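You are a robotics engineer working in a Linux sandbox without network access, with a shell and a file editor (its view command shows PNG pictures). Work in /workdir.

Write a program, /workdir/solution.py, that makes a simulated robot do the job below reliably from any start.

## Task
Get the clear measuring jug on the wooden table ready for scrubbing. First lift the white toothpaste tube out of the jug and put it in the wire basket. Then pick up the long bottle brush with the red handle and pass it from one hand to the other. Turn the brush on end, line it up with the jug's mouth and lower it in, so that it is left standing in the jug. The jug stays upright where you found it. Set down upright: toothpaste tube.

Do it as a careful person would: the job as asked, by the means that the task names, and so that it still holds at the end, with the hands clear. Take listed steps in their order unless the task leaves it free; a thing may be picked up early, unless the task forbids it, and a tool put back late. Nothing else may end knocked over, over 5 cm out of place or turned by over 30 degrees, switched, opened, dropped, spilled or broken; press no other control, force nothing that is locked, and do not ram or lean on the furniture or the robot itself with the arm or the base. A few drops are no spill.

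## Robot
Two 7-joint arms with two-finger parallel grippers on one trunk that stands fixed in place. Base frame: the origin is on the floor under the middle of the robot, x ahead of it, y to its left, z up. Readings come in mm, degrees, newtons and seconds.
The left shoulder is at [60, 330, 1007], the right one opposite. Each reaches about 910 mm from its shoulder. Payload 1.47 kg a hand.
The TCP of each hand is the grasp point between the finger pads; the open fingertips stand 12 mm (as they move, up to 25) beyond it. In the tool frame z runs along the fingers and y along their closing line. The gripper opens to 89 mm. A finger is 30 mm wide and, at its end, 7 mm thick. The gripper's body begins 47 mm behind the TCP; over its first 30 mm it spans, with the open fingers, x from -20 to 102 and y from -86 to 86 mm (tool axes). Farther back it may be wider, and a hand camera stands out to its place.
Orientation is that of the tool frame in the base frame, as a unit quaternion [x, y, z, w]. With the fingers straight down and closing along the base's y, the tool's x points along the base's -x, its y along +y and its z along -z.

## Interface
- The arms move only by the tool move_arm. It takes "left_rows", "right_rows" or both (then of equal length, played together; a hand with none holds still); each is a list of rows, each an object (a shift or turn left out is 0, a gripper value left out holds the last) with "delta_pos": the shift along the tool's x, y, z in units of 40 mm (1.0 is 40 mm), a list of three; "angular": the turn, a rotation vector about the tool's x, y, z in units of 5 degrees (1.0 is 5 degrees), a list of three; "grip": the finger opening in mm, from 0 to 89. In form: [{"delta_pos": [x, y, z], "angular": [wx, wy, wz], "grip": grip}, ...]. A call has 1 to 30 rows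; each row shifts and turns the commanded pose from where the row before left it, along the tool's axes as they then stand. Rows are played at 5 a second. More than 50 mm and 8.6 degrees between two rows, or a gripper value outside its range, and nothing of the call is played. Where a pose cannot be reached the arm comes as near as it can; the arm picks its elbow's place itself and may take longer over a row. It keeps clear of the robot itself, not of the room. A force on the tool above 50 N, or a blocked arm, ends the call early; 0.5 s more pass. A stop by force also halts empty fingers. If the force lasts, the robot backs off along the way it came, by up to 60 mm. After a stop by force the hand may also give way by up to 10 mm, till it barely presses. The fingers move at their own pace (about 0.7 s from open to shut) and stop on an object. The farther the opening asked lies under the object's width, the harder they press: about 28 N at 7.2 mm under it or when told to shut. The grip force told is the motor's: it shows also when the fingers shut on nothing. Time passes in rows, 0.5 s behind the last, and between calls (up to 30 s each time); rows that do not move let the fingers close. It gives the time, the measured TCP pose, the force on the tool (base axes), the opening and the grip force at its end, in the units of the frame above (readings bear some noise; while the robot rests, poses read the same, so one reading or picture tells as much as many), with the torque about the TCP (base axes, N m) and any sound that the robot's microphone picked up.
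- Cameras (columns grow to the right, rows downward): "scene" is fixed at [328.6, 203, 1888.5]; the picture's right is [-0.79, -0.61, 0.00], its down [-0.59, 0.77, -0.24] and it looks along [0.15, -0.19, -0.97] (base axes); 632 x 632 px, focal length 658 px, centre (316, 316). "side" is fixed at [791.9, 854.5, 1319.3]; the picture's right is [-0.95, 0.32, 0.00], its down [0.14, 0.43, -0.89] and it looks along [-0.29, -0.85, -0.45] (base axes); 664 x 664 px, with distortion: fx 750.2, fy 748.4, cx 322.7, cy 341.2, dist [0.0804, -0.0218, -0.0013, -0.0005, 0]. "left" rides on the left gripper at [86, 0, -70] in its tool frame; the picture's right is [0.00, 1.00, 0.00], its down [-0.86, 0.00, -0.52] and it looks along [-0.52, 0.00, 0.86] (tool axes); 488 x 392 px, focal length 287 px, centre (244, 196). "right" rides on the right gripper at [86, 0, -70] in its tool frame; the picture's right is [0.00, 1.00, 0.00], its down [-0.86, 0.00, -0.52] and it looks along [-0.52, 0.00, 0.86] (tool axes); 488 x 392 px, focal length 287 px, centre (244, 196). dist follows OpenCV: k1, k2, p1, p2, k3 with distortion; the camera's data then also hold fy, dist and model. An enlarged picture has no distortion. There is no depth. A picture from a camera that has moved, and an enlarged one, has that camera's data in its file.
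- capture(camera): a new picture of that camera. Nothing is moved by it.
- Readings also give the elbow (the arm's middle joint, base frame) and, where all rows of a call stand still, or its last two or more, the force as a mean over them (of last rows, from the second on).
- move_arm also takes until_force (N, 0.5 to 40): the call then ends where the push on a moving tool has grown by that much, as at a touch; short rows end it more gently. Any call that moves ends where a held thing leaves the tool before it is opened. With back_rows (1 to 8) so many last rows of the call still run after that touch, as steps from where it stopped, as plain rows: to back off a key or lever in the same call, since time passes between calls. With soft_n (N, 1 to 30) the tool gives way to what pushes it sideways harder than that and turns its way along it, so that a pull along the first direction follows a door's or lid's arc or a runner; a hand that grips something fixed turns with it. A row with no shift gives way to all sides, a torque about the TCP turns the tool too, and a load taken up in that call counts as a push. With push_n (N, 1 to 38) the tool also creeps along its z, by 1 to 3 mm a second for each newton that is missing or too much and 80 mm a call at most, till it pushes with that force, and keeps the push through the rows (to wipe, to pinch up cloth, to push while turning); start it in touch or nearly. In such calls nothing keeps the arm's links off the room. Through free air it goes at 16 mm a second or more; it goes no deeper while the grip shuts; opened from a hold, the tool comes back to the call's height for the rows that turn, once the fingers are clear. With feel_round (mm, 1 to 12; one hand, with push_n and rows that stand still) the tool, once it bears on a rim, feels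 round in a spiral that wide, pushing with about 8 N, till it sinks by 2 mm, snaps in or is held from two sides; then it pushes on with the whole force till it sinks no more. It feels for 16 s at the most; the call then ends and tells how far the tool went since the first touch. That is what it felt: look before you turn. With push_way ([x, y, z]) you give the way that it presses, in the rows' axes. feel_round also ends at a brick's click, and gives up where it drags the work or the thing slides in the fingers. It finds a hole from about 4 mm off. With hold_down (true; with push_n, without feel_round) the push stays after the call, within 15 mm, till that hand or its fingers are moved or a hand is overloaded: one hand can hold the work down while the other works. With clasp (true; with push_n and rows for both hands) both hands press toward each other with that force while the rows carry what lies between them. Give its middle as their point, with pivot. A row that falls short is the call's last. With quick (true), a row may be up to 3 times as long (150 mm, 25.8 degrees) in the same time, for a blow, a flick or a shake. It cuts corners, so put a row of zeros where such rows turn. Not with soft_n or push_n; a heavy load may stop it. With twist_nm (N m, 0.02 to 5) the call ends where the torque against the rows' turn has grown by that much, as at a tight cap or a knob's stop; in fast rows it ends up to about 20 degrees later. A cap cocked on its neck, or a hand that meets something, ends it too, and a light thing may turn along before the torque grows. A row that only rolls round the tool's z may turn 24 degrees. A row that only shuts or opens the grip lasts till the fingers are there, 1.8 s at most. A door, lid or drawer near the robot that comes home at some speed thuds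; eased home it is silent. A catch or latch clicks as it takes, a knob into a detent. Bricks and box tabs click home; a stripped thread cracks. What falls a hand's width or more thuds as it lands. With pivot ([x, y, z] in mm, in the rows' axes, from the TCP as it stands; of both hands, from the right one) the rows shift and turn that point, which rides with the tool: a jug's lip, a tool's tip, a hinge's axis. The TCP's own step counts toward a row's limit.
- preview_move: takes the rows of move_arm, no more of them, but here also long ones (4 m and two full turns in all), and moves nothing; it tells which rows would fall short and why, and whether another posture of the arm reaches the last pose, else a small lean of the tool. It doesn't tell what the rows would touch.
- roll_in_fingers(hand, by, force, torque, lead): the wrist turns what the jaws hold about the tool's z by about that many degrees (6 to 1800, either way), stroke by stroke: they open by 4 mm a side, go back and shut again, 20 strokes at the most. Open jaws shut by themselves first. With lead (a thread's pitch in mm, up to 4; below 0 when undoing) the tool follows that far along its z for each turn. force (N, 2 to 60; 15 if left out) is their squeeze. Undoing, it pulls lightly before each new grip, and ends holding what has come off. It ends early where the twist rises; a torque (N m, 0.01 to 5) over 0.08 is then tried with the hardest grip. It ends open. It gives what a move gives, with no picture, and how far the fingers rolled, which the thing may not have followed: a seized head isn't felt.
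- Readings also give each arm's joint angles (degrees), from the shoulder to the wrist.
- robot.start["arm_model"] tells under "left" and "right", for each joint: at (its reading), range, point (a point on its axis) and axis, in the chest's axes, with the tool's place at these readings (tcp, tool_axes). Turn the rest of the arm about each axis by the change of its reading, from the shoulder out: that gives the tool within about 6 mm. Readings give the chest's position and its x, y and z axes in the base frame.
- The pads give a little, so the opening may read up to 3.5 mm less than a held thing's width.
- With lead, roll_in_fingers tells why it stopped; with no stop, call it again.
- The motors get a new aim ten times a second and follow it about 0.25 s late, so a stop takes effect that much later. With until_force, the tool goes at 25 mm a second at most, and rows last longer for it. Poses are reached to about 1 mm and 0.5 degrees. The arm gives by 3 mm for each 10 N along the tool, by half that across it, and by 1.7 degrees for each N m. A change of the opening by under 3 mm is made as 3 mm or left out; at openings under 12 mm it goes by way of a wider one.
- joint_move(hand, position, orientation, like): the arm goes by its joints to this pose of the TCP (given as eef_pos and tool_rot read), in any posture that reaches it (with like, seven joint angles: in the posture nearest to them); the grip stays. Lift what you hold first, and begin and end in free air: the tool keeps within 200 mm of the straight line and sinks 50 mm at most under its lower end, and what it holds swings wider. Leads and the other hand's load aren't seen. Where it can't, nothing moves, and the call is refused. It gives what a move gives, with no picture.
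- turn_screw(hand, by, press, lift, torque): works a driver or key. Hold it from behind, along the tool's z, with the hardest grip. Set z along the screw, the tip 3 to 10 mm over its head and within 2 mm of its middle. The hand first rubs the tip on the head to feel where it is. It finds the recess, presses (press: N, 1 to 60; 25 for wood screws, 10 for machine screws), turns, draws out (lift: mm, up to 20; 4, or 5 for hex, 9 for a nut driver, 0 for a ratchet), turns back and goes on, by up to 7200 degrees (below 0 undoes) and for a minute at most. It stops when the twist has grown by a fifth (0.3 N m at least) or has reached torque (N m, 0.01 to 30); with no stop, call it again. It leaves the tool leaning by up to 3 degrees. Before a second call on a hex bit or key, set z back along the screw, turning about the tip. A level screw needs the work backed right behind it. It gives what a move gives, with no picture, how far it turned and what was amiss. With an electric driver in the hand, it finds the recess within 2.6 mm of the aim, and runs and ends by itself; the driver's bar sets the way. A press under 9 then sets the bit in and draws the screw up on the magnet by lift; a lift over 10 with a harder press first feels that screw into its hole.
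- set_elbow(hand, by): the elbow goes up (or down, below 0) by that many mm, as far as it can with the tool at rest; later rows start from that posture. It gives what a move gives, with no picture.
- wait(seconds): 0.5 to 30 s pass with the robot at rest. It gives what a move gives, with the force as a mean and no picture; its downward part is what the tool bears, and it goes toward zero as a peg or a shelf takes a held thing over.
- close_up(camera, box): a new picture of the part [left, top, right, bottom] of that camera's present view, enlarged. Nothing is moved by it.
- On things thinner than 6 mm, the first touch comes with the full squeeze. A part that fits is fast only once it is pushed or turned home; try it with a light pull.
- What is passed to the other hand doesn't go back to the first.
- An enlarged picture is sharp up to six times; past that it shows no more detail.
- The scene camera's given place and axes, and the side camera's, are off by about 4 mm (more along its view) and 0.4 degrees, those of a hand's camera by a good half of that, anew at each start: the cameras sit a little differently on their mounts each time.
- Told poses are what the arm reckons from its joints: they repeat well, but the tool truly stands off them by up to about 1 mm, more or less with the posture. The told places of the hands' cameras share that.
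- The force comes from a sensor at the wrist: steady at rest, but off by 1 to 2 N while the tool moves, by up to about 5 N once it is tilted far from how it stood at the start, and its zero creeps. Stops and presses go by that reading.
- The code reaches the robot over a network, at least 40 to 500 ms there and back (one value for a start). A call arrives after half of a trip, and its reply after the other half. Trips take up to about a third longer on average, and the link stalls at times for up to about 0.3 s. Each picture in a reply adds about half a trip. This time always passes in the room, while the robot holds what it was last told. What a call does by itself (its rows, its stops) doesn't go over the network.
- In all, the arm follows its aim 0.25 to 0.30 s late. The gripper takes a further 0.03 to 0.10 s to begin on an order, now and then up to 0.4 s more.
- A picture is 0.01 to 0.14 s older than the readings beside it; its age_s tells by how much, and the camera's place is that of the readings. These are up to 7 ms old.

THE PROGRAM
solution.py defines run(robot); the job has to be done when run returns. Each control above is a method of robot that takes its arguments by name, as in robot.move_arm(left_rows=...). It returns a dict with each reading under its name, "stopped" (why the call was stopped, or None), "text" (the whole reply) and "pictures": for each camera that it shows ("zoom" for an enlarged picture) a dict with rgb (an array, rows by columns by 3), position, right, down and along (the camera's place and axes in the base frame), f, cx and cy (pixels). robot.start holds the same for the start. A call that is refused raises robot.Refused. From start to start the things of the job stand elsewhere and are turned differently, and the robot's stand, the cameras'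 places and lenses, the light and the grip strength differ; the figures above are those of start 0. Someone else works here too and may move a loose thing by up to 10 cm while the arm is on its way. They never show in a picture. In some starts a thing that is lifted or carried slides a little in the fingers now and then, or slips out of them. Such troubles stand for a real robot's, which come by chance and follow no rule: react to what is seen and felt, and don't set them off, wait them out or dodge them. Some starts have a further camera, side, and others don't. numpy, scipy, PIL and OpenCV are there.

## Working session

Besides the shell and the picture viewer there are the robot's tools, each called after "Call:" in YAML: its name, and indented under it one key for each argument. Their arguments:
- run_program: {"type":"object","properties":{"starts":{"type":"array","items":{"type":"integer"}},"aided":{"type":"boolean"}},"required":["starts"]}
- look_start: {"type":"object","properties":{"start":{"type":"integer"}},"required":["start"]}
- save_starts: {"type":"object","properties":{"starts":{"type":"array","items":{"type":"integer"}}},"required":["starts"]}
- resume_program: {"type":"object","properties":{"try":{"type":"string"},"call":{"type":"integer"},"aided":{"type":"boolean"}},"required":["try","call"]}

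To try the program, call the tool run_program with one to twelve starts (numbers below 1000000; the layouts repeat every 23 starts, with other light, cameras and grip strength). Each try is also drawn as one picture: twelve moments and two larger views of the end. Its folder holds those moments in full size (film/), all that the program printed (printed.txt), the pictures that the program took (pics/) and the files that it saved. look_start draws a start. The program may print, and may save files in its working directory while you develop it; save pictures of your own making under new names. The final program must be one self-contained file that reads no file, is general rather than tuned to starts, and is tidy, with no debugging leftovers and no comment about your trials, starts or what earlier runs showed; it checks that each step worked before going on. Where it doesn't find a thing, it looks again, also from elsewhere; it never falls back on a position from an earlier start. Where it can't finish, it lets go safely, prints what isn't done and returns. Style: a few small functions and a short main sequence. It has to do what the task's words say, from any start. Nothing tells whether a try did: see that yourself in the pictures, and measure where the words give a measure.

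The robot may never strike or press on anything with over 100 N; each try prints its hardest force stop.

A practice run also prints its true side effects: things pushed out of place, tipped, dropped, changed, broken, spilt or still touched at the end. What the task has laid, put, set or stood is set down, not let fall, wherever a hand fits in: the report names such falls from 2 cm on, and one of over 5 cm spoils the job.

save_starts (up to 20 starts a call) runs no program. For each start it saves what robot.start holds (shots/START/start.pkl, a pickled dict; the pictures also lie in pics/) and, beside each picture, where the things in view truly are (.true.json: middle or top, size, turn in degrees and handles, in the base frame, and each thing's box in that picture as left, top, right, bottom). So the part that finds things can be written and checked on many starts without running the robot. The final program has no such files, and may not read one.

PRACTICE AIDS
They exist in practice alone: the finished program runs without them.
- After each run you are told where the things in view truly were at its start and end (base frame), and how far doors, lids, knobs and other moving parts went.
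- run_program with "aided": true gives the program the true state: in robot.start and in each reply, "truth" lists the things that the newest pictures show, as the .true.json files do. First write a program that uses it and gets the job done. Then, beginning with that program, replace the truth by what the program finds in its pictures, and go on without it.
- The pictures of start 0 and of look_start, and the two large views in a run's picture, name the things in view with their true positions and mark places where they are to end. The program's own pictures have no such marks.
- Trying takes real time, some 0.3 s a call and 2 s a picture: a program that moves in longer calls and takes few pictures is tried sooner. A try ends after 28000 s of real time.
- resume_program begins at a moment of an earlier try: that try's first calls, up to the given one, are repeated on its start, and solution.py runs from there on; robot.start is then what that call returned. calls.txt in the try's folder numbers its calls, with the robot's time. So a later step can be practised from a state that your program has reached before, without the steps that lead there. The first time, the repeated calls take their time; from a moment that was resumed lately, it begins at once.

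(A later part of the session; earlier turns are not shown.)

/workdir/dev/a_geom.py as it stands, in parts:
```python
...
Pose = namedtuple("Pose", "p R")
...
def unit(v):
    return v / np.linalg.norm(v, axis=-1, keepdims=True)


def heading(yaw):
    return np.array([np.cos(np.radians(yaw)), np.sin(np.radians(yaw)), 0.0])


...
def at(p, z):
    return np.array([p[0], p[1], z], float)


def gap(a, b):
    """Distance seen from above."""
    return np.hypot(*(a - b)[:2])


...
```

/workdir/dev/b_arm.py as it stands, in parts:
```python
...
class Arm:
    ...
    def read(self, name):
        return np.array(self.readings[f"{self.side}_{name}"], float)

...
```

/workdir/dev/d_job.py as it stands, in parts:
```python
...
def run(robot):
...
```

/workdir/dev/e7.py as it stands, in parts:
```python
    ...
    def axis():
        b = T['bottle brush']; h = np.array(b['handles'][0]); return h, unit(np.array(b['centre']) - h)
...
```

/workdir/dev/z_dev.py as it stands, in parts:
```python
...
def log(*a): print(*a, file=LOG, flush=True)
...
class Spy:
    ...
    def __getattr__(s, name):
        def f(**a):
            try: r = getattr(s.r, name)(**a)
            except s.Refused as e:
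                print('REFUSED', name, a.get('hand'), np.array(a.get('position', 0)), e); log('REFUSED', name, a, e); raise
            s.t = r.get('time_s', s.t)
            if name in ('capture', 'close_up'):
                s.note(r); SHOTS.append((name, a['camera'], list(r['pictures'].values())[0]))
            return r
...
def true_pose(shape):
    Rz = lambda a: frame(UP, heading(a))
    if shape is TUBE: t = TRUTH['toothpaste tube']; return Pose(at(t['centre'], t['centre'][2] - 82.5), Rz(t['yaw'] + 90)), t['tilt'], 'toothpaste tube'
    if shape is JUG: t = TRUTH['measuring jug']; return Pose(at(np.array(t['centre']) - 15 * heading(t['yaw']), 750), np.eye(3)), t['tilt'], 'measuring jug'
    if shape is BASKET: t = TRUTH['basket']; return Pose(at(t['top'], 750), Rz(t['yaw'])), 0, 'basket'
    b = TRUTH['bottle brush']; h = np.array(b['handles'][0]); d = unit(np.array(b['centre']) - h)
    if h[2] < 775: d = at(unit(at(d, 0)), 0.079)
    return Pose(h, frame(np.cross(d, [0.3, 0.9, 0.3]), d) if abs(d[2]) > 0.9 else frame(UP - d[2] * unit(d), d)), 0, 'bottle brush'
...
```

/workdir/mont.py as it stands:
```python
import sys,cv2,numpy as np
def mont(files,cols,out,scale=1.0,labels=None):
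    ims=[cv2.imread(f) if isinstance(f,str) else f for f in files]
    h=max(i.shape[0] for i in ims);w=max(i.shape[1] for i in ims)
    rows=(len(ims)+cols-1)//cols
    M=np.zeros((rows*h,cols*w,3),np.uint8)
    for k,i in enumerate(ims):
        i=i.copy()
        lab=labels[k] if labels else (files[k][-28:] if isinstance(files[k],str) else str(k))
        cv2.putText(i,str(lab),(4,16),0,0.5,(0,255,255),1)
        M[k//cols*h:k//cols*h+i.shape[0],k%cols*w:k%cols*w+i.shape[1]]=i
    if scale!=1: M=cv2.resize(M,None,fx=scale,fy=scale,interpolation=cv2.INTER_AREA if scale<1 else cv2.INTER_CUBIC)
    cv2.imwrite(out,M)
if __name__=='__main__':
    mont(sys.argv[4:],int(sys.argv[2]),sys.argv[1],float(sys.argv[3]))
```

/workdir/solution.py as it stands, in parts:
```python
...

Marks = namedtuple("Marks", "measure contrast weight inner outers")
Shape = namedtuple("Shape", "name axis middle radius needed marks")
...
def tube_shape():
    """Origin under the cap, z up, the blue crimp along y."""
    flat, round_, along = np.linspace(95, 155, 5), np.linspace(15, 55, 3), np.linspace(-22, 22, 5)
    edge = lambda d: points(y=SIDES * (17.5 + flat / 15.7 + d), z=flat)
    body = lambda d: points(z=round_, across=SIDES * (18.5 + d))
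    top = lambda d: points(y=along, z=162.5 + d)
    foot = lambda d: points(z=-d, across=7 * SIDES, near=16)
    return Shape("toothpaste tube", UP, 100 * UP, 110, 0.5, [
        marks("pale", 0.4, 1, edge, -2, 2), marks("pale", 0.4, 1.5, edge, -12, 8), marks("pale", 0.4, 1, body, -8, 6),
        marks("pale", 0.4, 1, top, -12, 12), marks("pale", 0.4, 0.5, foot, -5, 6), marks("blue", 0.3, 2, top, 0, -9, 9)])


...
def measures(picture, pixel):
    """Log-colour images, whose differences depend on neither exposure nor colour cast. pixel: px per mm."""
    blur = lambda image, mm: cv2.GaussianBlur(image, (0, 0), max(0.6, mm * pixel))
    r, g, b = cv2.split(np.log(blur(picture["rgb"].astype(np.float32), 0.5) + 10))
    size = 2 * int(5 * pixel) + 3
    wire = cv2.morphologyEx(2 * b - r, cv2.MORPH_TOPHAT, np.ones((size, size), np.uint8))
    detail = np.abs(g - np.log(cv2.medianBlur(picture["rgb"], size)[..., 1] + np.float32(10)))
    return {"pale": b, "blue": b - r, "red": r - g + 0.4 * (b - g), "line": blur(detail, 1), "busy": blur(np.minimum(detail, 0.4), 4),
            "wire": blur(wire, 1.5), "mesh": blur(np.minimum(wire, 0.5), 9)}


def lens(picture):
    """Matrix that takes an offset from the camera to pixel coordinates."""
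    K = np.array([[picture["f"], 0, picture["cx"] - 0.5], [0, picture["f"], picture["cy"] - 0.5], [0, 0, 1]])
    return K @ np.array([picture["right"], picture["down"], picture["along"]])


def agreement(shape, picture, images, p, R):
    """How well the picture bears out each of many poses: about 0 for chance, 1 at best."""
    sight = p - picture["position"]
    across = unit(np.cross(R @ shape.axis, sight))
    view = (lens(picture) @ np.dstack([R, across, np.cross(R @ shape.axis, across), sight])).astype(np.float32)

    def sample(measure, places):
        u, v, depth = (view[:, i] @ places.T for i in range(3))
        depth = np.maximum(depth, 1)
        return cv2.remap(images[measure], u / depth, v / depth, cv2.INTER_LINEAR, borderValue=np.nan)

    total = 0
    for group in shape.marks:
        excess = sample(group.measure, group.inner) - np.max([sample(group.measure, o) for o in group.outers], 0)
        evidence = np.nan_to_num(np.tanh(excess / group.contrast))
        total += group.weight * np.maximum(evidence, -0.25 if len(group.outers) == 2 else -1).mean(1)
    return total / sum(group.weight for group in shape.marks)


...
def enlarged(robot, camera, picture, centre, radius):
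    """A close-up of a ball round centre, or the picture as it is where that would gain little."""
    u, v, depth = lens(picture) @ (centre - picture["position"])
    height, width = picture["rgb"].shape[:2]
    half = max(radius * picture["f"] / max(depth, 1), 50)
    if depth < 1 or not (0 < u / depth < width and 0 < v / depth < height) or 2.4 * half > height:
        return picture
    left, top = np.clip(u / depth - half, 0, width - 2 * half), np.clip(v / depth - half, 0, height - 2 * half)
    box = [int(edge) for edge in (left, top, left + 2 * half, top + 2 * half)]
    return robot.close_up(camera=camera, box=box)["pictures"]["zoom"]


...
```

View /workdir/v/a.png

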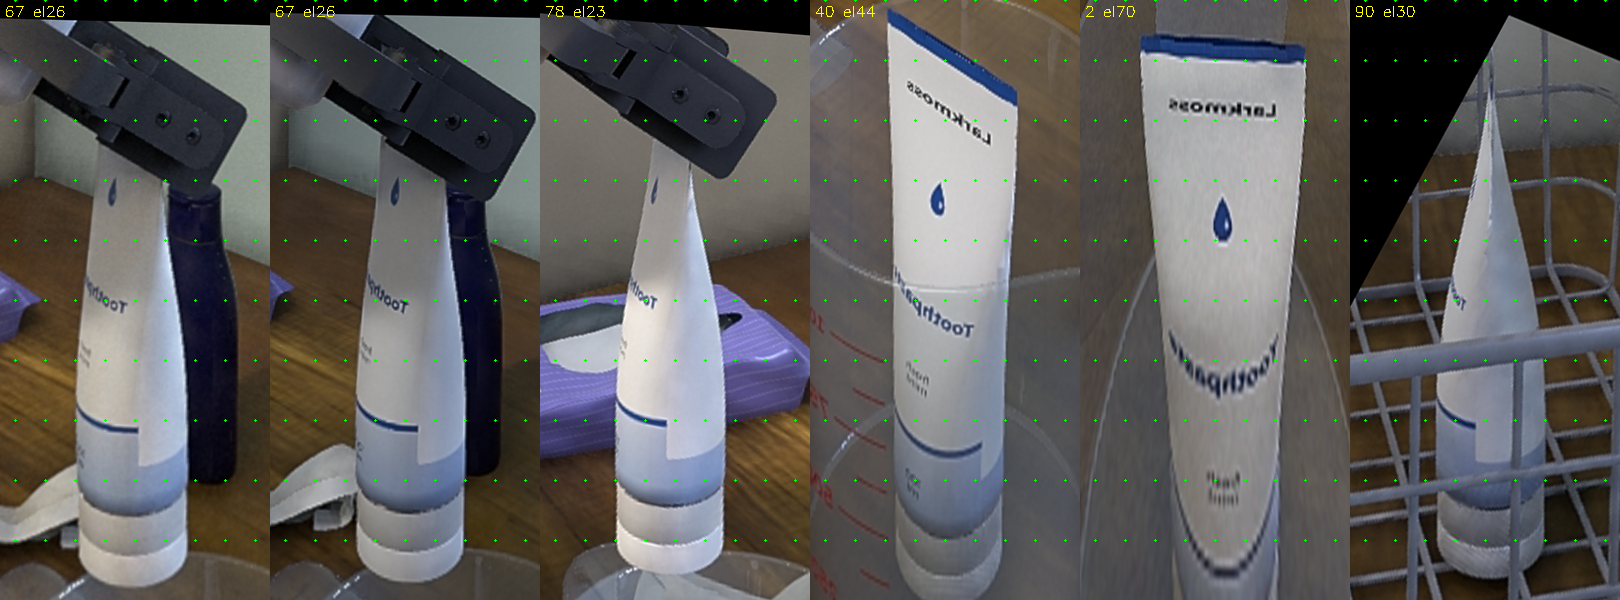

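```bash
cd /workdir && mkdir -p old && cp dev/a_geom.py dev/b_arm.py dev/c_see.py dev/d_job.py dev/z_dev.py rv.py old/ && cat > dev/c_see.py <<'E'

# ---------------------------------------------------------------- vision
# A thing is modelled as groups of marks. A mark is a point on the thing that should show more of one colour
# measure than one or two points beside it. A point is (x, y, z) in the thing's own axes, z being up when it
# stands, plus two steps at right angles to z: one across the line of sight and one toward the camera.

Marks = namedtuple("Marks", "measure contrast weight inner outers")
Shape = namedtuple("Shape", "name middle radius needed marks")
Search = namedtuple("Search", "guess span axes")  # span: three shifts along and three turns about axes

SIDES = np.array([[-1], [1]])


def points(x=0, y=0, z=0, across=0, near=0):
    return np.stack(np.broadcast_arrays(x, y, z, across, near, 1.0), -1).reshape(-1, 6).astype(np.float32)


def marks(measure, contrast, weight, place, inner, *outers):
    return Marks(measure, contrast, weight, place(inner), [place(d) for d in outers])


def tube_section(z):
    """Half the tube's thickness and half its width at a height."""
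    return np.interp(z, (60, 100, 140, 160), (18, 11, 2, 0.5)), np.interp(z, (55, 120, 160), (18, 25, 27.5))


def tube_shape():
    """Origin under the cap, the blue crimp along y."""
    height, along = np.linspace(15, 150, 9), np.linspace(-22, 22, 5)
    thick, wide = tube_section(height)
    edge = lambda d: points(y=SIDES * (wide - thick), z=height, across=SIDES * (thick + d))
    body = lambda share: points(y=SIDES * (wide - thick) * min(share, 1), z=height, across=SIDES * share * 18)
    top = lambda d: points(y=along, z=162.5 + d)
    foot = lambda d: points(z=-d, across=7 * SIDES, near=16)
    body = lambda d: edge(d) if d else (edge(0) + points(z=height + 0 * SIDES) * 2) / 3
    return Shape("toothpaste tube", 90, 110, 0.6, [
        marks("pale", 0.4, 1.5, edge, -2, 2), marks("pale", 0.4, 2.5, body, 0, 8),
        marks("pale", 0.4, 0.7, top, -12, 12), marks("pale", 0.4, 0.7, foot, -5, 6),
        marks("blue", 0.3, 1.5, top, 0, -9, 9)])


def jug_shape():
    """Origin in the middle of the foot."""
    turn, height = np.radians(np.arange(0, 360, 12)), np.linspace(20, 130, 6)
    rim = lambda d: points((58.5 + d) * np.cos(turn), (58.5 + d) * np.sin(turn), 144)
    wall = lambda d: points(z=height, across=SIDES * (50 + height / 16 + d))
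    return Shape("jug", 90, 110, 0.4, [
        marks("pale", 0.1, 1.5, rim, 0, -4, 4), marks("blue", 0.2, 1, rim, -5, 5),
        marks("blue", 0.2, 0.5, wall, -2, 2), marks("blue", 0.2, 1, wall, -9, 9)])


def basket_shape():
    """Origin in the middle of the foot, the long side along x."""
    long, short = np.linspace(-120, 120, 9), np.linspace(-80, 80, 7)
    rim = lambda d: np.vstack([points(long, SIDES * (107 + d), 147), points(SIDES * (147 + d), short, 147)])
    return Shape("basket", 90, 230, 0.4, [marks("wire", 0.1, 1, rim, 0, -8, 8), marks("mesh", 0.03, 1, rim, -22, 22)])


def brush_shape():
    """Origin in the middle of the handle, the bristles below it."""
    grip, ends = np.linspace(-50, 45, 7), np.array([-1, 1])
    handle = lambda d: points(z=grip, across=SIDES * (np.interp(grip, (-56, -30, 0), (7, 10, 11)) + d))
    end = lambda d: points(z=ends * (55.5 + d), across=3 * SIDES)
    stem = lambda d: points(z=np.linspace(-140, -65, 6), across=d)
    head = lambda d: points(z=np.linspace(-260, -160, 8), across=SIDES * (26 + d))
    return Shape("brush", -100, 190, 0.5, [
        marks("red", 0.3, 1, handle, -2, 2), marks("red", 0.3, 2, handle, -7, 8),
        marks("red", 0.3, 0.5, end, -3, 3), marks("red", 0.3, 0.5, end, -14, 14),
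        marks("line", 0.2, 1, stem, 0, -7, 7), marks("busy", 0.1, 2, head, -12, 12)])


TUBE, JUG, BASKET, BRUSH = tube_shape(), jug_shape(), basket_shape(), brush_shape()


def gripped(shape, station):
    """The shape without the marks that fingers hide at that height."""
    groups = [(group, np.abs(group.inner[:, 2] - station) > 28) for group in shape.marks]
    return shape._replace(marks=[group._replace(inner=group.inner[free], outers=[o[free] for o in group.outers])
                                 for group, free in groups if free.any()])


def measures(picture, pixel):
    """Log-colour images, whose differences depend on neither exposure nor colour cast. pixel: px per mm."""
    blur = lambda image, mm: cv2.GaussianBlur(image, (0, 0), max(0.6, mm * pixel))
    r, g, b = cv2.split(np.log(blur(picture["rgb"].astype(np.float32), 0.5) + 10))
    size = 2 * int(5 * pixel) + 3
    wire = cv2.morphologyEx(2 * b - r, cv2.MORPH_TOPHAT, np.ones((size, size), np.uint8))
    detail = np.abs(g - np.log(cv2.medianBlur(picture["rgb"], size)[..., 1] + np.float32(10)))
    return {"pale": b, "blue": b - r, "red": r - g + 0.4 * (b - g),
            "line": blur(detail, 1), "busy": blur(np.minimum(detail, 0.4), 4),
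            "wire": blur(wire, 1.5), "mesh": blur(np.minimum(wire, 0.5), 9)}


def lens(picture):
    """Matrix that takes an offset from the camera to pixel coordinates."""
    K = np.array([[picture["f"], 0, picture["cx"] - 0.5], [0, picture["f"], picture["cy"] - 0.5], [0, 0, 1]])
    return K @ np.array([picture["right"], picture["down"], picture["along"]])


def agreement(shape, picture, images, p, R):
    """How well the picture bears out each of many poses: about 0 for chance, 1 at best."""
    (x, y, z), sight = R.transpose(2, 0, 1), p - picture["position"]
    across = unit(np.cross(z, sight))
    y = np.where(np.sum(y * across, 1, keepdims=True) < 0, -y, y)
    view = (lens(picture) @ np.dstack([x, y, z, across, np.cross(z, across), sight])).astype(np.float32)

    def sample(measure, places):
        u, v, depth = (view[:, i] @ places.T for i in range(3))
        depth = np.maximum(depth, 1)
        return cv2.remap(images[measure], u / depth, v / depth, cv2.INTER_LINEAR, borderValue=np.nan)

    total = 0
    for group in shape.marks:
        excess = sample(group.measure, group.inner) - np.max([sample(group.measure, o) for o in group.outers], 0)
        evidence = np.nan_to_num(np.tanh(excess / group.contrast))
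        total += group.weight * np.maximum(evidence, -0.25 if len(group.outers) == 2 else -1).mean(1)
    return total / sum(group.weight for group in shape.marks)


def fit(shape, pictures, search):
    """The pose within the search that agrees best with the pictures, and that agreement."""
    guess, span, axes = search.guess, np.array(search.span, float), search.axes
    ranges = [max(np.linalg.norm(along(guess, shape.middle) - picture["position"]), 80) for picture in pictures]
    views = [(picture, measures(picture, picture["f"] / far)) for picture, far in zip(pictures, ranges)]
    random = np.random.default_rng(0)

    def poses(trials):
        turns = Rotation.from_euler("xyz", trials[:, 3:], degrees=True).as_matrix()
        return guess.p + trials[:, :3] @ axes.T, axes @ turns @ (axes.T @ guess.R)

    def rate(trials):
        parts = (poses(part) for part in np.array_split(trials, len(trials) // 5000 + 1))
        return np.concatenate([np.mean([agreement(shape, *view, *part) for view in views], 0) for part in parts])

    trials = random.uniform(-span, span, (int(np.clip(np.prod(1 + span / (3, 3, 3, 8, 8, 8)), 3000, 400000)), 6))
    scores = rate(trials)
    for keep, spread in zip((150, 90, 50, 25, 12, 6, 3, 2, 1), (12, 9, 6, 4, 3, 2, 1.5, 1, 0.5)):
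        parents = trials[np.argsort(-scores)[:keep]]
        steps = random.normal(size=(keep, 6000 // (keep + 8), 6)) * np.minimum(spread, span / 2)
        steps *= random.uniform(0.1, 1, steps.shape)
        steps[:, 0] = 0
        children = np.clip(parents[:, None] + steps, -span, span)
        rated = rate(children.reshape(-1, 6)).reshape(keep, -1)
        trials, scores = children[np.arange(keep), rated.argmax(1)], rated.max(1)
    p, R = poses(trials)
    return Pose(p[0], R[0]), scores[0]


def enlarged(robot, camera, picture, centre, radius):
    """A close-up of a ball round centre, or the picture as it is where that would gain little."""
    u, v, depth = lens(picture) @ (centre - picture["position"])
    height, width = picture["rgb"].shape[:2]
    half = max(radius * picture["f"] / max(depth, 1), 50)
    if depth < 1 or not (0 < u / depth < width and 0 < v / depth < height) or 2.4 * half > height:
        return picture
    left, top = np.clip(u / depth - half, 0, width - 2 * half), np.clip(v / depth - half, 0, height - 2 * half)
    box = [int(edge) for edge in (left, top, left + 2 * half, top + 2 * half)]
    return robot.close_up(camera=camera, box=box)["pictures"]["zoom"]


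def spot(robot, shape, cameras, searches):
    """The pose of a thing in new pictures, or None where it is not clearly seen. The likeliest search is first."""
    pictures = [robot.capture(camera=camera)["pictures"][camera] for camera in cameras]
    best = -1
    for search in searches:
        pose, score = fit(shape, pictures, search) if best < 0.85 else (None, best)
        if score > best + 0.05:
            best, closer = score, Search(pose, np.minimum(search.span, 10), search.axes)
    middle = along(closer.guess, shape.middle)
    pose, score = fit(shape, [enlarged(robot, *view, middle, shape.radius) for view in zip(cameras, pictures)], closer)
    return pose if score >= shape.needed else None
E
python3 - <<'E'
import re
s=open('/workdir/dev/c_see.py').read()
s=s.replace("""    body = lambda share: points(y=SIDES * (wide - thick) * min(share, 1), z=height, across=SIDES * share * 18)
""","").replace("""    body = lambda d: edge(d) if d else (edge(0) + points(z=height + 0 * SIDES) * 2) / 3
""","").replace("""    top = lambda d: points(y=along, z=162.5 + d)
""","""    body = lambda d: edge(d) if d else points(y=SIDES * (wide - thick) / 3, z=height, across=SIDES * thick / 3)
    top = lambda d: points(y=crimp, z=162.5 + d)
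""").replace("height, along = np","height, crimp = np")
open('/workdir/dev/c_see.py','w').write(s)
s=open('/workdir/dev/a_geom.py').read()
s=s.replace('''def gap(a, b):''','''def along(pose, distance):
    """The point that far along a pose's z axis."""
    return pose.p + distance * pose.R[:, 2]


def gap(a, b):''')
open('/workdir/dev/a_geom.py','w').write(s)
E
cat > rv.py <<'E'
import sys,time,pickle,glob
exec(open('dev/a_geom.py').read()+open('dev/c_see.py').read())
from mont import mont
np.set_printoptions(precision=1,suppress=True,linewidth=200)
SH={s.name:s for s in (TUBE,JUG,BASKET,BRUSH)}
I=np.eye(3)
def records(run):
    out=pickle.load(open(f'{run}/records.pkl','rb'))
    for i,r in enumerate(out):
        r['id']=f"{run.split('/')[-1]}#{i}"
        old='searches' not in r
        for k in ('guess','est','true'):
            if r.get(k) is not None:
                p,R=r[k]
                if old and r['shape']=='brush': R=R@np.array([[0,0,-1],[0,1,0],[1,0,0.]])
                r[k]=Pose(p,R)
        r['searches']=[Search(r['guess'],r['span'],r['axes'])] if old else [Search(Pose(*g),s,a) for g,s,a in r['searches']]
    return out
def pic(shot):
    p=dict(shot[2]);p['rgb']=cv2.imdecode(p['rgb'],1)
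    for k in ('position','right','down','along'): p[k]=np.array(p[k],float)
    return p
def pics(r,camera,kind='capture'):
    c=[s for s in r['shots'] if s[1]==camera and (s[0]==kind or kind=='last')]
    return pic(c[-1]) if c else None
def overlay(shape,picture,pose,scale=1,im=None):
    if im is None: im=cv2.resize(picture['rgb'][:,:,::-1].copy(),None,fx=scale,fy=scale,interpolation=cv2.INTER_CUBIC)
    if pose is None: return im
    p,R=pose;sight=p-picture['position'];x,y,z=R.T;a=unit(np.cross(z,sight))
    V=lens(picture)@np.column_stack([x,y*np.sign(y@a),z,a,np.cross(z,a),sight])
    for g in shape.marks:
        u=g.inner@V.T
        for a in u[u[:,2]>1]: cv2.circle(im,tuple(int(round(v)) for v in np.clip((a[:2]/a[2]+0.5)*scale-0.5,-99,9999)),1,(0,255,0),-1)
    return im
def small(im): return cv2.resize(im,None,fx=392/im.shape[0],fy=392/im.shape[0],interpolation=cv2.INTER_AREA) if im.shape[0]>392 else im
def show(recs,cols=4,scale=0.85,which='est',last=False):
    ims,labs=[],[]
    for r in recs:
        for s in (r['shots'][-len(r['cameras']):] if last else r['shots']):
            ims.append(small(overlay(SH[r['shape']],pic(s),r.get(which))));labs.append('%s %s %.2f'%(r['id'],s[1],r['score']))
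    mont(ims,cols,'v/a.png',scale,labs)
def tilt(pose): return np.degrees(np.arccos(np.clip(pose.R[2,2],-1,1)))
def two(shape,r,cams,search):
    a,sa=fit(shape,[pics(r,c) for c in cams],search)
    b,sb=fit(shape,[pics(r,c,'last') for c in cams],Search(a,np.minimum(search.span,10),search.axes))
    return a,sa,b,sb
if __name__=='__main__':
    R=records(sys.argv[1]);show([R[int(i)] for i in sys.argv[2:]])
E
cat > t6.py <<'E'
from rv import *
from multiprocessing import Pool
def job(run):
  out=[]
  for r in records(run):
    if r['shape']!='toothpaste tube' or not r['fresh']: continue
    s=r['searches'][0];t0=time.time()
    if s.span[2]:
        sh=gripped(TUBE,150);a,sa,b,sb=two(sh,r,['left'],Search(s.guess,(8,8,45,3,3,0),I))
        out.append('HELD %s %.2f %.2f err %s tilt %.0f'%(r['id'],sa,sb,b.p-r['true'].p,tilt(b)));continue
    a,sa,b,sb=two(TUBE,r,r['cameras'],s);t1=time.time()
    g=Search(Pose(at(s.guess.p,762),I),(*s.span[:2],10,60,98,90),I)
    c,sc,d,sd=two(TUBE,r,r['cameras'],g)
    out.append('%s %s span%d up %.2f %.2f err %s %.1fs| any %.2f %.2f err %s tilt %.0f %.0f %.1fs'%(r['cameras'][0],r['id'][4:],s.span[0],sa,sb,(b.p-r['true'].p)[:2],t1-t0,sc,sd,d.p-r['true'].p,tilt(c),tilt(d),time.time()-t1))
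  return out
if __name__=='__main__':
    cv2.setNumThreads(0)
    print('\n'.join(sorted(sum(Pool(4).map(job,sorted(glob.glob('runs/017*'))),[]))))
E
nproc; OMP_NUM_THREADS=1 OPENBLAS_NUM_THREADS=1 python3 t6.py
```

```text
2
HELD 017_start0#4 0.90 0.94 err [ 15.8 -10.8 -14.8] tilt 1
HELD 017_start1#4 0.85 0.85 err [-6.4 10.5 -7.9] tilt 6
HELD 017_start10#4 0.90 0.92 err [-0.6 -5.5 -2.3] tilt 6
HELD 017_start2#4 0.90 0.94 err [  8.6  -7.5 -17.5] tilt 7
HELD 017_start3#4 0.87 0.91 err [11.5 -3.  -5.3] tilt 4
HELD 017_start6#4 0.95 0.98 err [10.2 -9.2 -5.1] tilt 7
HELD 017_start7#4 0.95 0.99 err [14.5 -8.9 -6.9] tilt 8
HELD 017_start9#4 0.92 0.94 err [ 12.5 -12.6  -6.8] tilt 7
left start0#1 span330 up 0.90 0.93 err [1.8 0.9] 2.6s| any 0.90 0.94 err [0.5 2.  4. ] tilt 2 1 3.9s
left start0#7 span330 up 0.61 0.64 err [-2.  19.6] 2.9s| any 0.69 0.00 err [403.2 154.8  -3.5] tilt 66 63 3.4s
left start1#1 span330 up 0.81 0.88 err [ 0.2 -3.8] 2.6s| any 0.79 0.89 err [ 0.6 -2.4  3. ] tilt 3 1 5.2s
left start10#1 span330 up 0.73 0.86 err [ 1.5 -4.7] 2.6s| any 0.74 0.87 err [ 7.2 -9.8 -6.5] tilt 1 1 5.3s
left start2#1 span330 up 0.87 0.91 err [-2.  0.] 2.7s| any 0.80 0.85 err [-33.1  26.5   7.3] tilt 11 12 4.8s
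left start2#7 span330 up 0.60 0.62 err [ 3.6 14.6] 3.1s| any 0.71 0.90 err [ 11.1 -39.8  -3.2] tilt 31 19 3.4s
left start3#1 span330 up 0.87 0.90 err [7.8 0.6] 2.3s| any 0.88 0.91 err [10.9 -1.2 -1.8] tilt 2 1 3.6s
left start6#1 span330 up 0.78 0.91 err [ 3.2 -1.4] 2.3s| any 0.74 0.84 err [-28.   25.8  13.1] tilt 10 9 3.5s
left start7#1 span330 up 0.81 0.91 err [ 8.1 -1.3] 2.4s| any 0.80 0.92 err [ 6.6 -0.3  3.8] tilt 1 2 3.4s
left start9#1 span330 up 0.85 0.90 err [ 4.4 -2.6] 2.9s| any 0.85 0.90 err [-2.2  2.6 13.7] tilt 1 3 3.0s
right start0#2 span130 up 0.87 0.86 err [1.  2.8] 1.8s| any 0.83 0.83 err [-13.9   2.6  -5. ] tilt 6 7 5.2s
right start0#3 span130 up 0.73 0.72 err [1.6 2.5] 1.1s| any 0.62 0.62 err [ 94.1 112.9   3.5] tilt 9 8 6.4s
right start1#2 span130 up 0.85 0.86 err [2.  0.8] 1.5s| any 0.84 0.85 err [-12.4   2.   -6.2] tilt 6 7 5.1s
right start1#3 span130 up 0.68 0.69 err [ 1.4 -0.8] 1.5s| any 0.59 0.62 err [54.1 82.8 27.7] tilt 31 29 5.3s
right start1#6 span130 up 0.92 0.97 err [1.2 2. ] 0.9s| any 0.87 0.93 err [-16.4  -1.6   8.5] tilt 7 6 4.1s
right start10#2 span130 up 0.81 0.84 err [-0.9  3.1] 1.3s| any 0.85 0.87 err [-4.9  2.3 21.2] tilt 2 2 5.0s
right start10#3 span130 up 0.67 0.69 err [-1.2  3.1] 1.6s| any 0.61 0.57 err [ 84.2 128.1  -2.6] tilt 3 9 5.7s
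right start10#6 span130 up 0.88 0.93 err [-1.3  3.2] 1.0s| any 0.88 0.97 err [-4.4  2.7 11.8] tilt 5 0 3.8s
right start2#2 span130 up 0.85 0.85 err [ 0.2 -1.9] 1.6s| any 0.86 0.86 err [-2.4 -2.2 13. ] tilt 3 2 5.3s
right start2#3 span130 up 0.68 0.70 err [ 0.3 -2.2] 1.6s| any 0.60 0.59 err [ 92.2 104.8   9. ] tilt 7 11 5.7s
right start3#2 span130 up 0.77 0.80 err [ 0.6 -0.5] 0.5s| any 0.78 0.84 err [-2.2 -1.  14.9] tilt 2 1 3.4s
right start3#3 span130 up 0.68 0.70 err [-0.5 -1. ] 0.6s| any 0.59 0.61 err [114.3 123.9  22.2] tilt 23 25 3.5s
right start3#6 span130 up 0.91 0.95 err [ 0.9 -0.3] 0.8s| any 0.88 0.98 err [-2.8 -2.3 17.3] tilt 3 1 3.4s
right start6#2 span130 up 0.80 0.81 err [ 3.7 -1.7] 0.8s| any 0.77 0.80 err [-12.1  -1.6  -7.8] tilt 6 7 3.2s
right start6#3 span130 up 0.68 0.70 err [ 3.4 -2.6] 0.7s| any 0.63 0.65 err [ 88.7 -68.1  23.7] tilt 33 32 3.5s
right start6#6 span130 up 0.93 0.96 err [ 3.4 -1.9] 0.7s| any 0.91 0.96 err [-8.3  0.1  4.2] tilt 6 4 3.3s
right start7#2 span130 up 0.83 0.83 err [-0.9  0.5] 0.7s| any 0.86 0.87 err [-5.  -0.4 20.7] tilt 1 2 3.1s
right start7#3 span130 up 0.70 0.71 err [-1.1 -0.6] 0.7s| any 0.60 0.53 err [ 82.4 117.   12. ] tilt 5 7 4.1s
right start7#6 span130 up 0.89 0.91 err [-1.  -1.3] 0.9s| any 0.90 0.98 err [-3.9 -3.3 15.6] tilt 2 1 2.1s
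right start9#2 span130 up 0.82 0.81 err [-3.2  1.9] 0.6s| any 0.85 0.85 err [-5.5  0.7 16.3] tilt 2 2 3.0s
right start9#3 span130 up 0.72 0.72 err [-3.4  1.4] 0.7s| any 0.61 0.57 err [104.5 126.6  26.7] tilt 23 25 3.8s
right start9#6 span130 up 0.94 0.96 err [-3.5  2.1] 0.7s| any 0.93 0.97 err [-19.9  -3.5   5.1] tilt 7 6 2.3s
```

```bash
cd /workdir
cat > t6.py <<'E'
from rv import *
cv2.setNumThreads(0)
for run in sorted(glob.glob('runs/017*')):
  R=records(run)
  r=R[4];s=r['searches'][0]
  a,sa,b,sb=two(gripped(TUBE,150),r,['left'],Search(s.guess,(20,0,45,0,15,0),s.guess.R))
  print('HELD %s %.2f %.2f err %s tilt %.0f'%(r['id'],sa,sb,b.p-r['true'].p,tilt(b)),end=' | ')
  r=R[1];T=R[0]['truth']['measuring jug'];jug=at(np.array(T['centre'])-15*heading(T['yaw']),750)
  a,sa=fit(JUG,[pics(r,'left')],Search(Pose(np.array([650,50,750.]),I),(330,600,0,0,0,0),I))
  b,sb=fit(JUG,[pics(r,'left','last')],Search(a,(10,10,0,0,0,0),I))
  print('JUG %.2f %.2f'%(sa,sb),(b.p-jug)[:2],end=' | ')
  r=[r for r in R if r['shape']=='basket' and r['score']<0.6][0]
  for cams in (['scene'],['right','scene']):
    a,sa=fit(BASKET,[pics(r,c) for c in cams],Search(R[0]['est'],(120,120,0,0,0,90),I))
    print('B%d %.2f'%(len(cams),sa),(a.p-r['true'].p)[:2],end=' ')
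  r=R[4]
  a,sa=fit(BASKET,[pics(r,'left')],Search(R[0]['est'],(120,120,0,0,0,90),I))
  print('left %.2f'%sa,(a.p-R[0]['true'].p)[:2])
E
OMP_NUM_THREADS=1 python3 t6.py
```

```text
HELD 017_start0#4 0.88 0.88 err [ 2.3  3.7 -2. ] tilt 3 | JUG 0.48 0.61 [0.4 2.2] | B1 0.77 [ 6.9 26.8] B2 0.53 [3.7 4.6] left 0.38 [ -0.7 120.6]
HELD 017_start1#4 0.82 0.82 err [  0.3  -2.3 -12.7] tilt 0 | JUG 0.51 0.60 [-1.2 -1.4] | B1 0.84 [2.9 6. ] B2 0.62 [2.6 4.4] left 0.27 [-33. 113.]
HELD 017_start10#4 0.90 0.91 err [-3.7 -0.8 -1.6] tilt 2 | JUG 0.42 0.51 [ 0.4 -3. ] | B1 0.72 [0.8 5.7] B2 0.50 [0.  5.4] left 0.44 [-16.6 119. ]
HELD 017_start2#4 0.89 0.89 err [ 0.1  0.3 -7.2] tilt 1 | JUG 0.46 0.60 [-3.2  0.8] | B1 0.75 [-9.2 19.6] B2 0.49 [-11.2  37.8] left 0.54 [ 29.3 117.2]
HELD 017_start3#4 0.86 0.90 err [6.  2.9 0.8] tilt 2 | JUG 0.51 0.60 [6.8 1.9] | B1 0.58 [-2.5 -1.8] B2 0.43 [-0.9 -1.2] left 0.57 [ -4.2 102.7]
HELD 017_start6#4 0.95 0.96 err [ 0.9 -0.7  0.9] tilt 1 | JUG 0.41 0.39 [-12.7  11.9] | B1 0.51 [-9.9 -1.2] B2 0.42 [-9.4 -2.3] left 0.27 [ 23.3 107.5]
HELD 017_start7#4 0.94 0.95 err [ 3.8  1.6 -0.6] tilt 0 | JUG 0.42 0.00 [-239.9 -124.6] | B1 0.76 [-12.   11.2] B2 0.44 [ 1.1 12.2] left 0.64 [-8.5 71.7]
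HELD 017_start9#4 0.88 0.91 err [1.4 0.9 1. ] tilt 2 | JUG 0.37 0.41 [-14.   12.5] | B1 0.54 [10.7  9.2] B2 0.38 [ 0.  14.4] left 0.35 [ 12.2 123.3]
```

```bash
cd /workdir && python3 - <<'E'
s=open('/workdir/dev/c_see.py').read()
s=s.replace("""    foot = lambda d: points(z=-d, across=7 * SIDES, near=16)
""","""    ring = lambda z: points(z=z, across=np.linspace(-8, 8, 3), near=17)
""").replace("""marks("pale", 0.4, 0.7, foot, -5, 6),
        marks("blue", 0.3, 1.5, top, 0, -9, 9)])""","""marks("blue", 0.3, 1.5, top, 0, -9, 9),
        marks("pale", 0.4, 0.7, ring, 4, -5), marks("blue", 0.1, 0.7, ring, 36, 18, 56)])""")
open('/workdir/dev/c_see.py','w').write(s)
E
cat > t6.py <<'E'
from rv import *
cv2.setNumThreads(0)
for run in sorted(glob.glob('runs/017*')):
  R=records(run)
  r=R[4];s=r['searches'][0]
  a,sa,b,sb=two(gripped(TUBE,150),r,['left'],Search(s.guess,(20,0,45,0,15,0),s.guess.R))
  print('HELD %s %.2f err %s tilt %.0f'%(r['id'][4:],sb,b.p-r['true'].p,tilt(b)),end=' | ')
  for k in (2,3):
    a,sa,b,sb=two(TUBE,R[k],['right'],R[k]['searches'][0]);print('%.2f'%sb,end=' ')
  for cam in ('right','scene'):
    a,sa=fit(TUBE,[pics(R[0],cam)],R[1]['searches'][0])
    print('|',cam,'%.2f'%sa,(a.p-R[1]['true'].p)[:2].round(),end=' ')
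    a,sa=fit(TUBE,[pics(R[0],cam)],Search(Pose(np.array([650,50,762.]),I),(330,600,10,60,98,90),I))
    print('any %.2f'%sa,(a.p-R[1]['true'].p)[:2].round(),end=' ')
  print()
E
OMP_NUM_THREADS=1 python3 t6.py
```

```text
HELD start0#4 0.89 err [ 2.4  3.8 -1.8] tilt 3 | 0.83 0.65 | right 0.50 [1. 1.] any 0.64 [ 105. -308.] | scene 0.84 [ 7. -5.] any 0.85 [ 4. -4.] 
HELD start1#4 0.82 err [  0.9  -2.1 -12.3] tilt 1 | 0.84 0.62 | right 0.64 [3. 5.] any 0.64 [ 181. -143.] | scene 0.70 [1. 8.] any 0.71 [1. 8.] 
HELD start10#4 0.89 err [-4.6 -1.2 -1.1] tilt 2 | 0.83 0.62 | right 0.69 [3. 8.] any 0.68 [-5. 16.] | scene 0.82 [-1. -9.] any 0.66 [ 180. -183.] 
HELD start2#4 0.88 err [ 2.2  1.2 -4.3] tilt 3 | 0.83 0.63 | right 0.51 [ 0. -4.] any 0.63 [ 106. -302.] | scene 0.88 [-8.  1.] any 0.64 [ 175. -224.] 
HELD start3#4 0.91 err [5.9 2.8 0.8] tilt 2 | 0.79 0.61 | right 0.40 [-6.  8.] any 0.62 [ 110. -311.] | scene 0.69 [-3. -3.] any 0.65 [ 176. -235.] 
HELD start6#4 0.95 err [ 0.8 -0.7  0.4] tilt 1 | 0.79 0.61 | right 0.59 [2. 1.] any 0.64 [ 107. -288.] | scene 0.69 [-9. -3.] any 0.71 [14. 30.] 
HELD start7#4 0.94 err [4.3 1.8 1. ] tilt 0 | 0.81 0.64 | right 0.46 [-173.  -46.] any 0.63 [ 106. -257.] | scene 0.81 [-15.  10.] any 0.68 [-139. -173.] 
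HELD start9#4 0.87 err [2.1 1.2 1.8] tilt 3 | 0.79 0.65 | right 0.64 [-3.  3.] any 0.59 [-167. -395.] | scene 0.84 [12. 12.] any 0.84 [15. 16.] 
```

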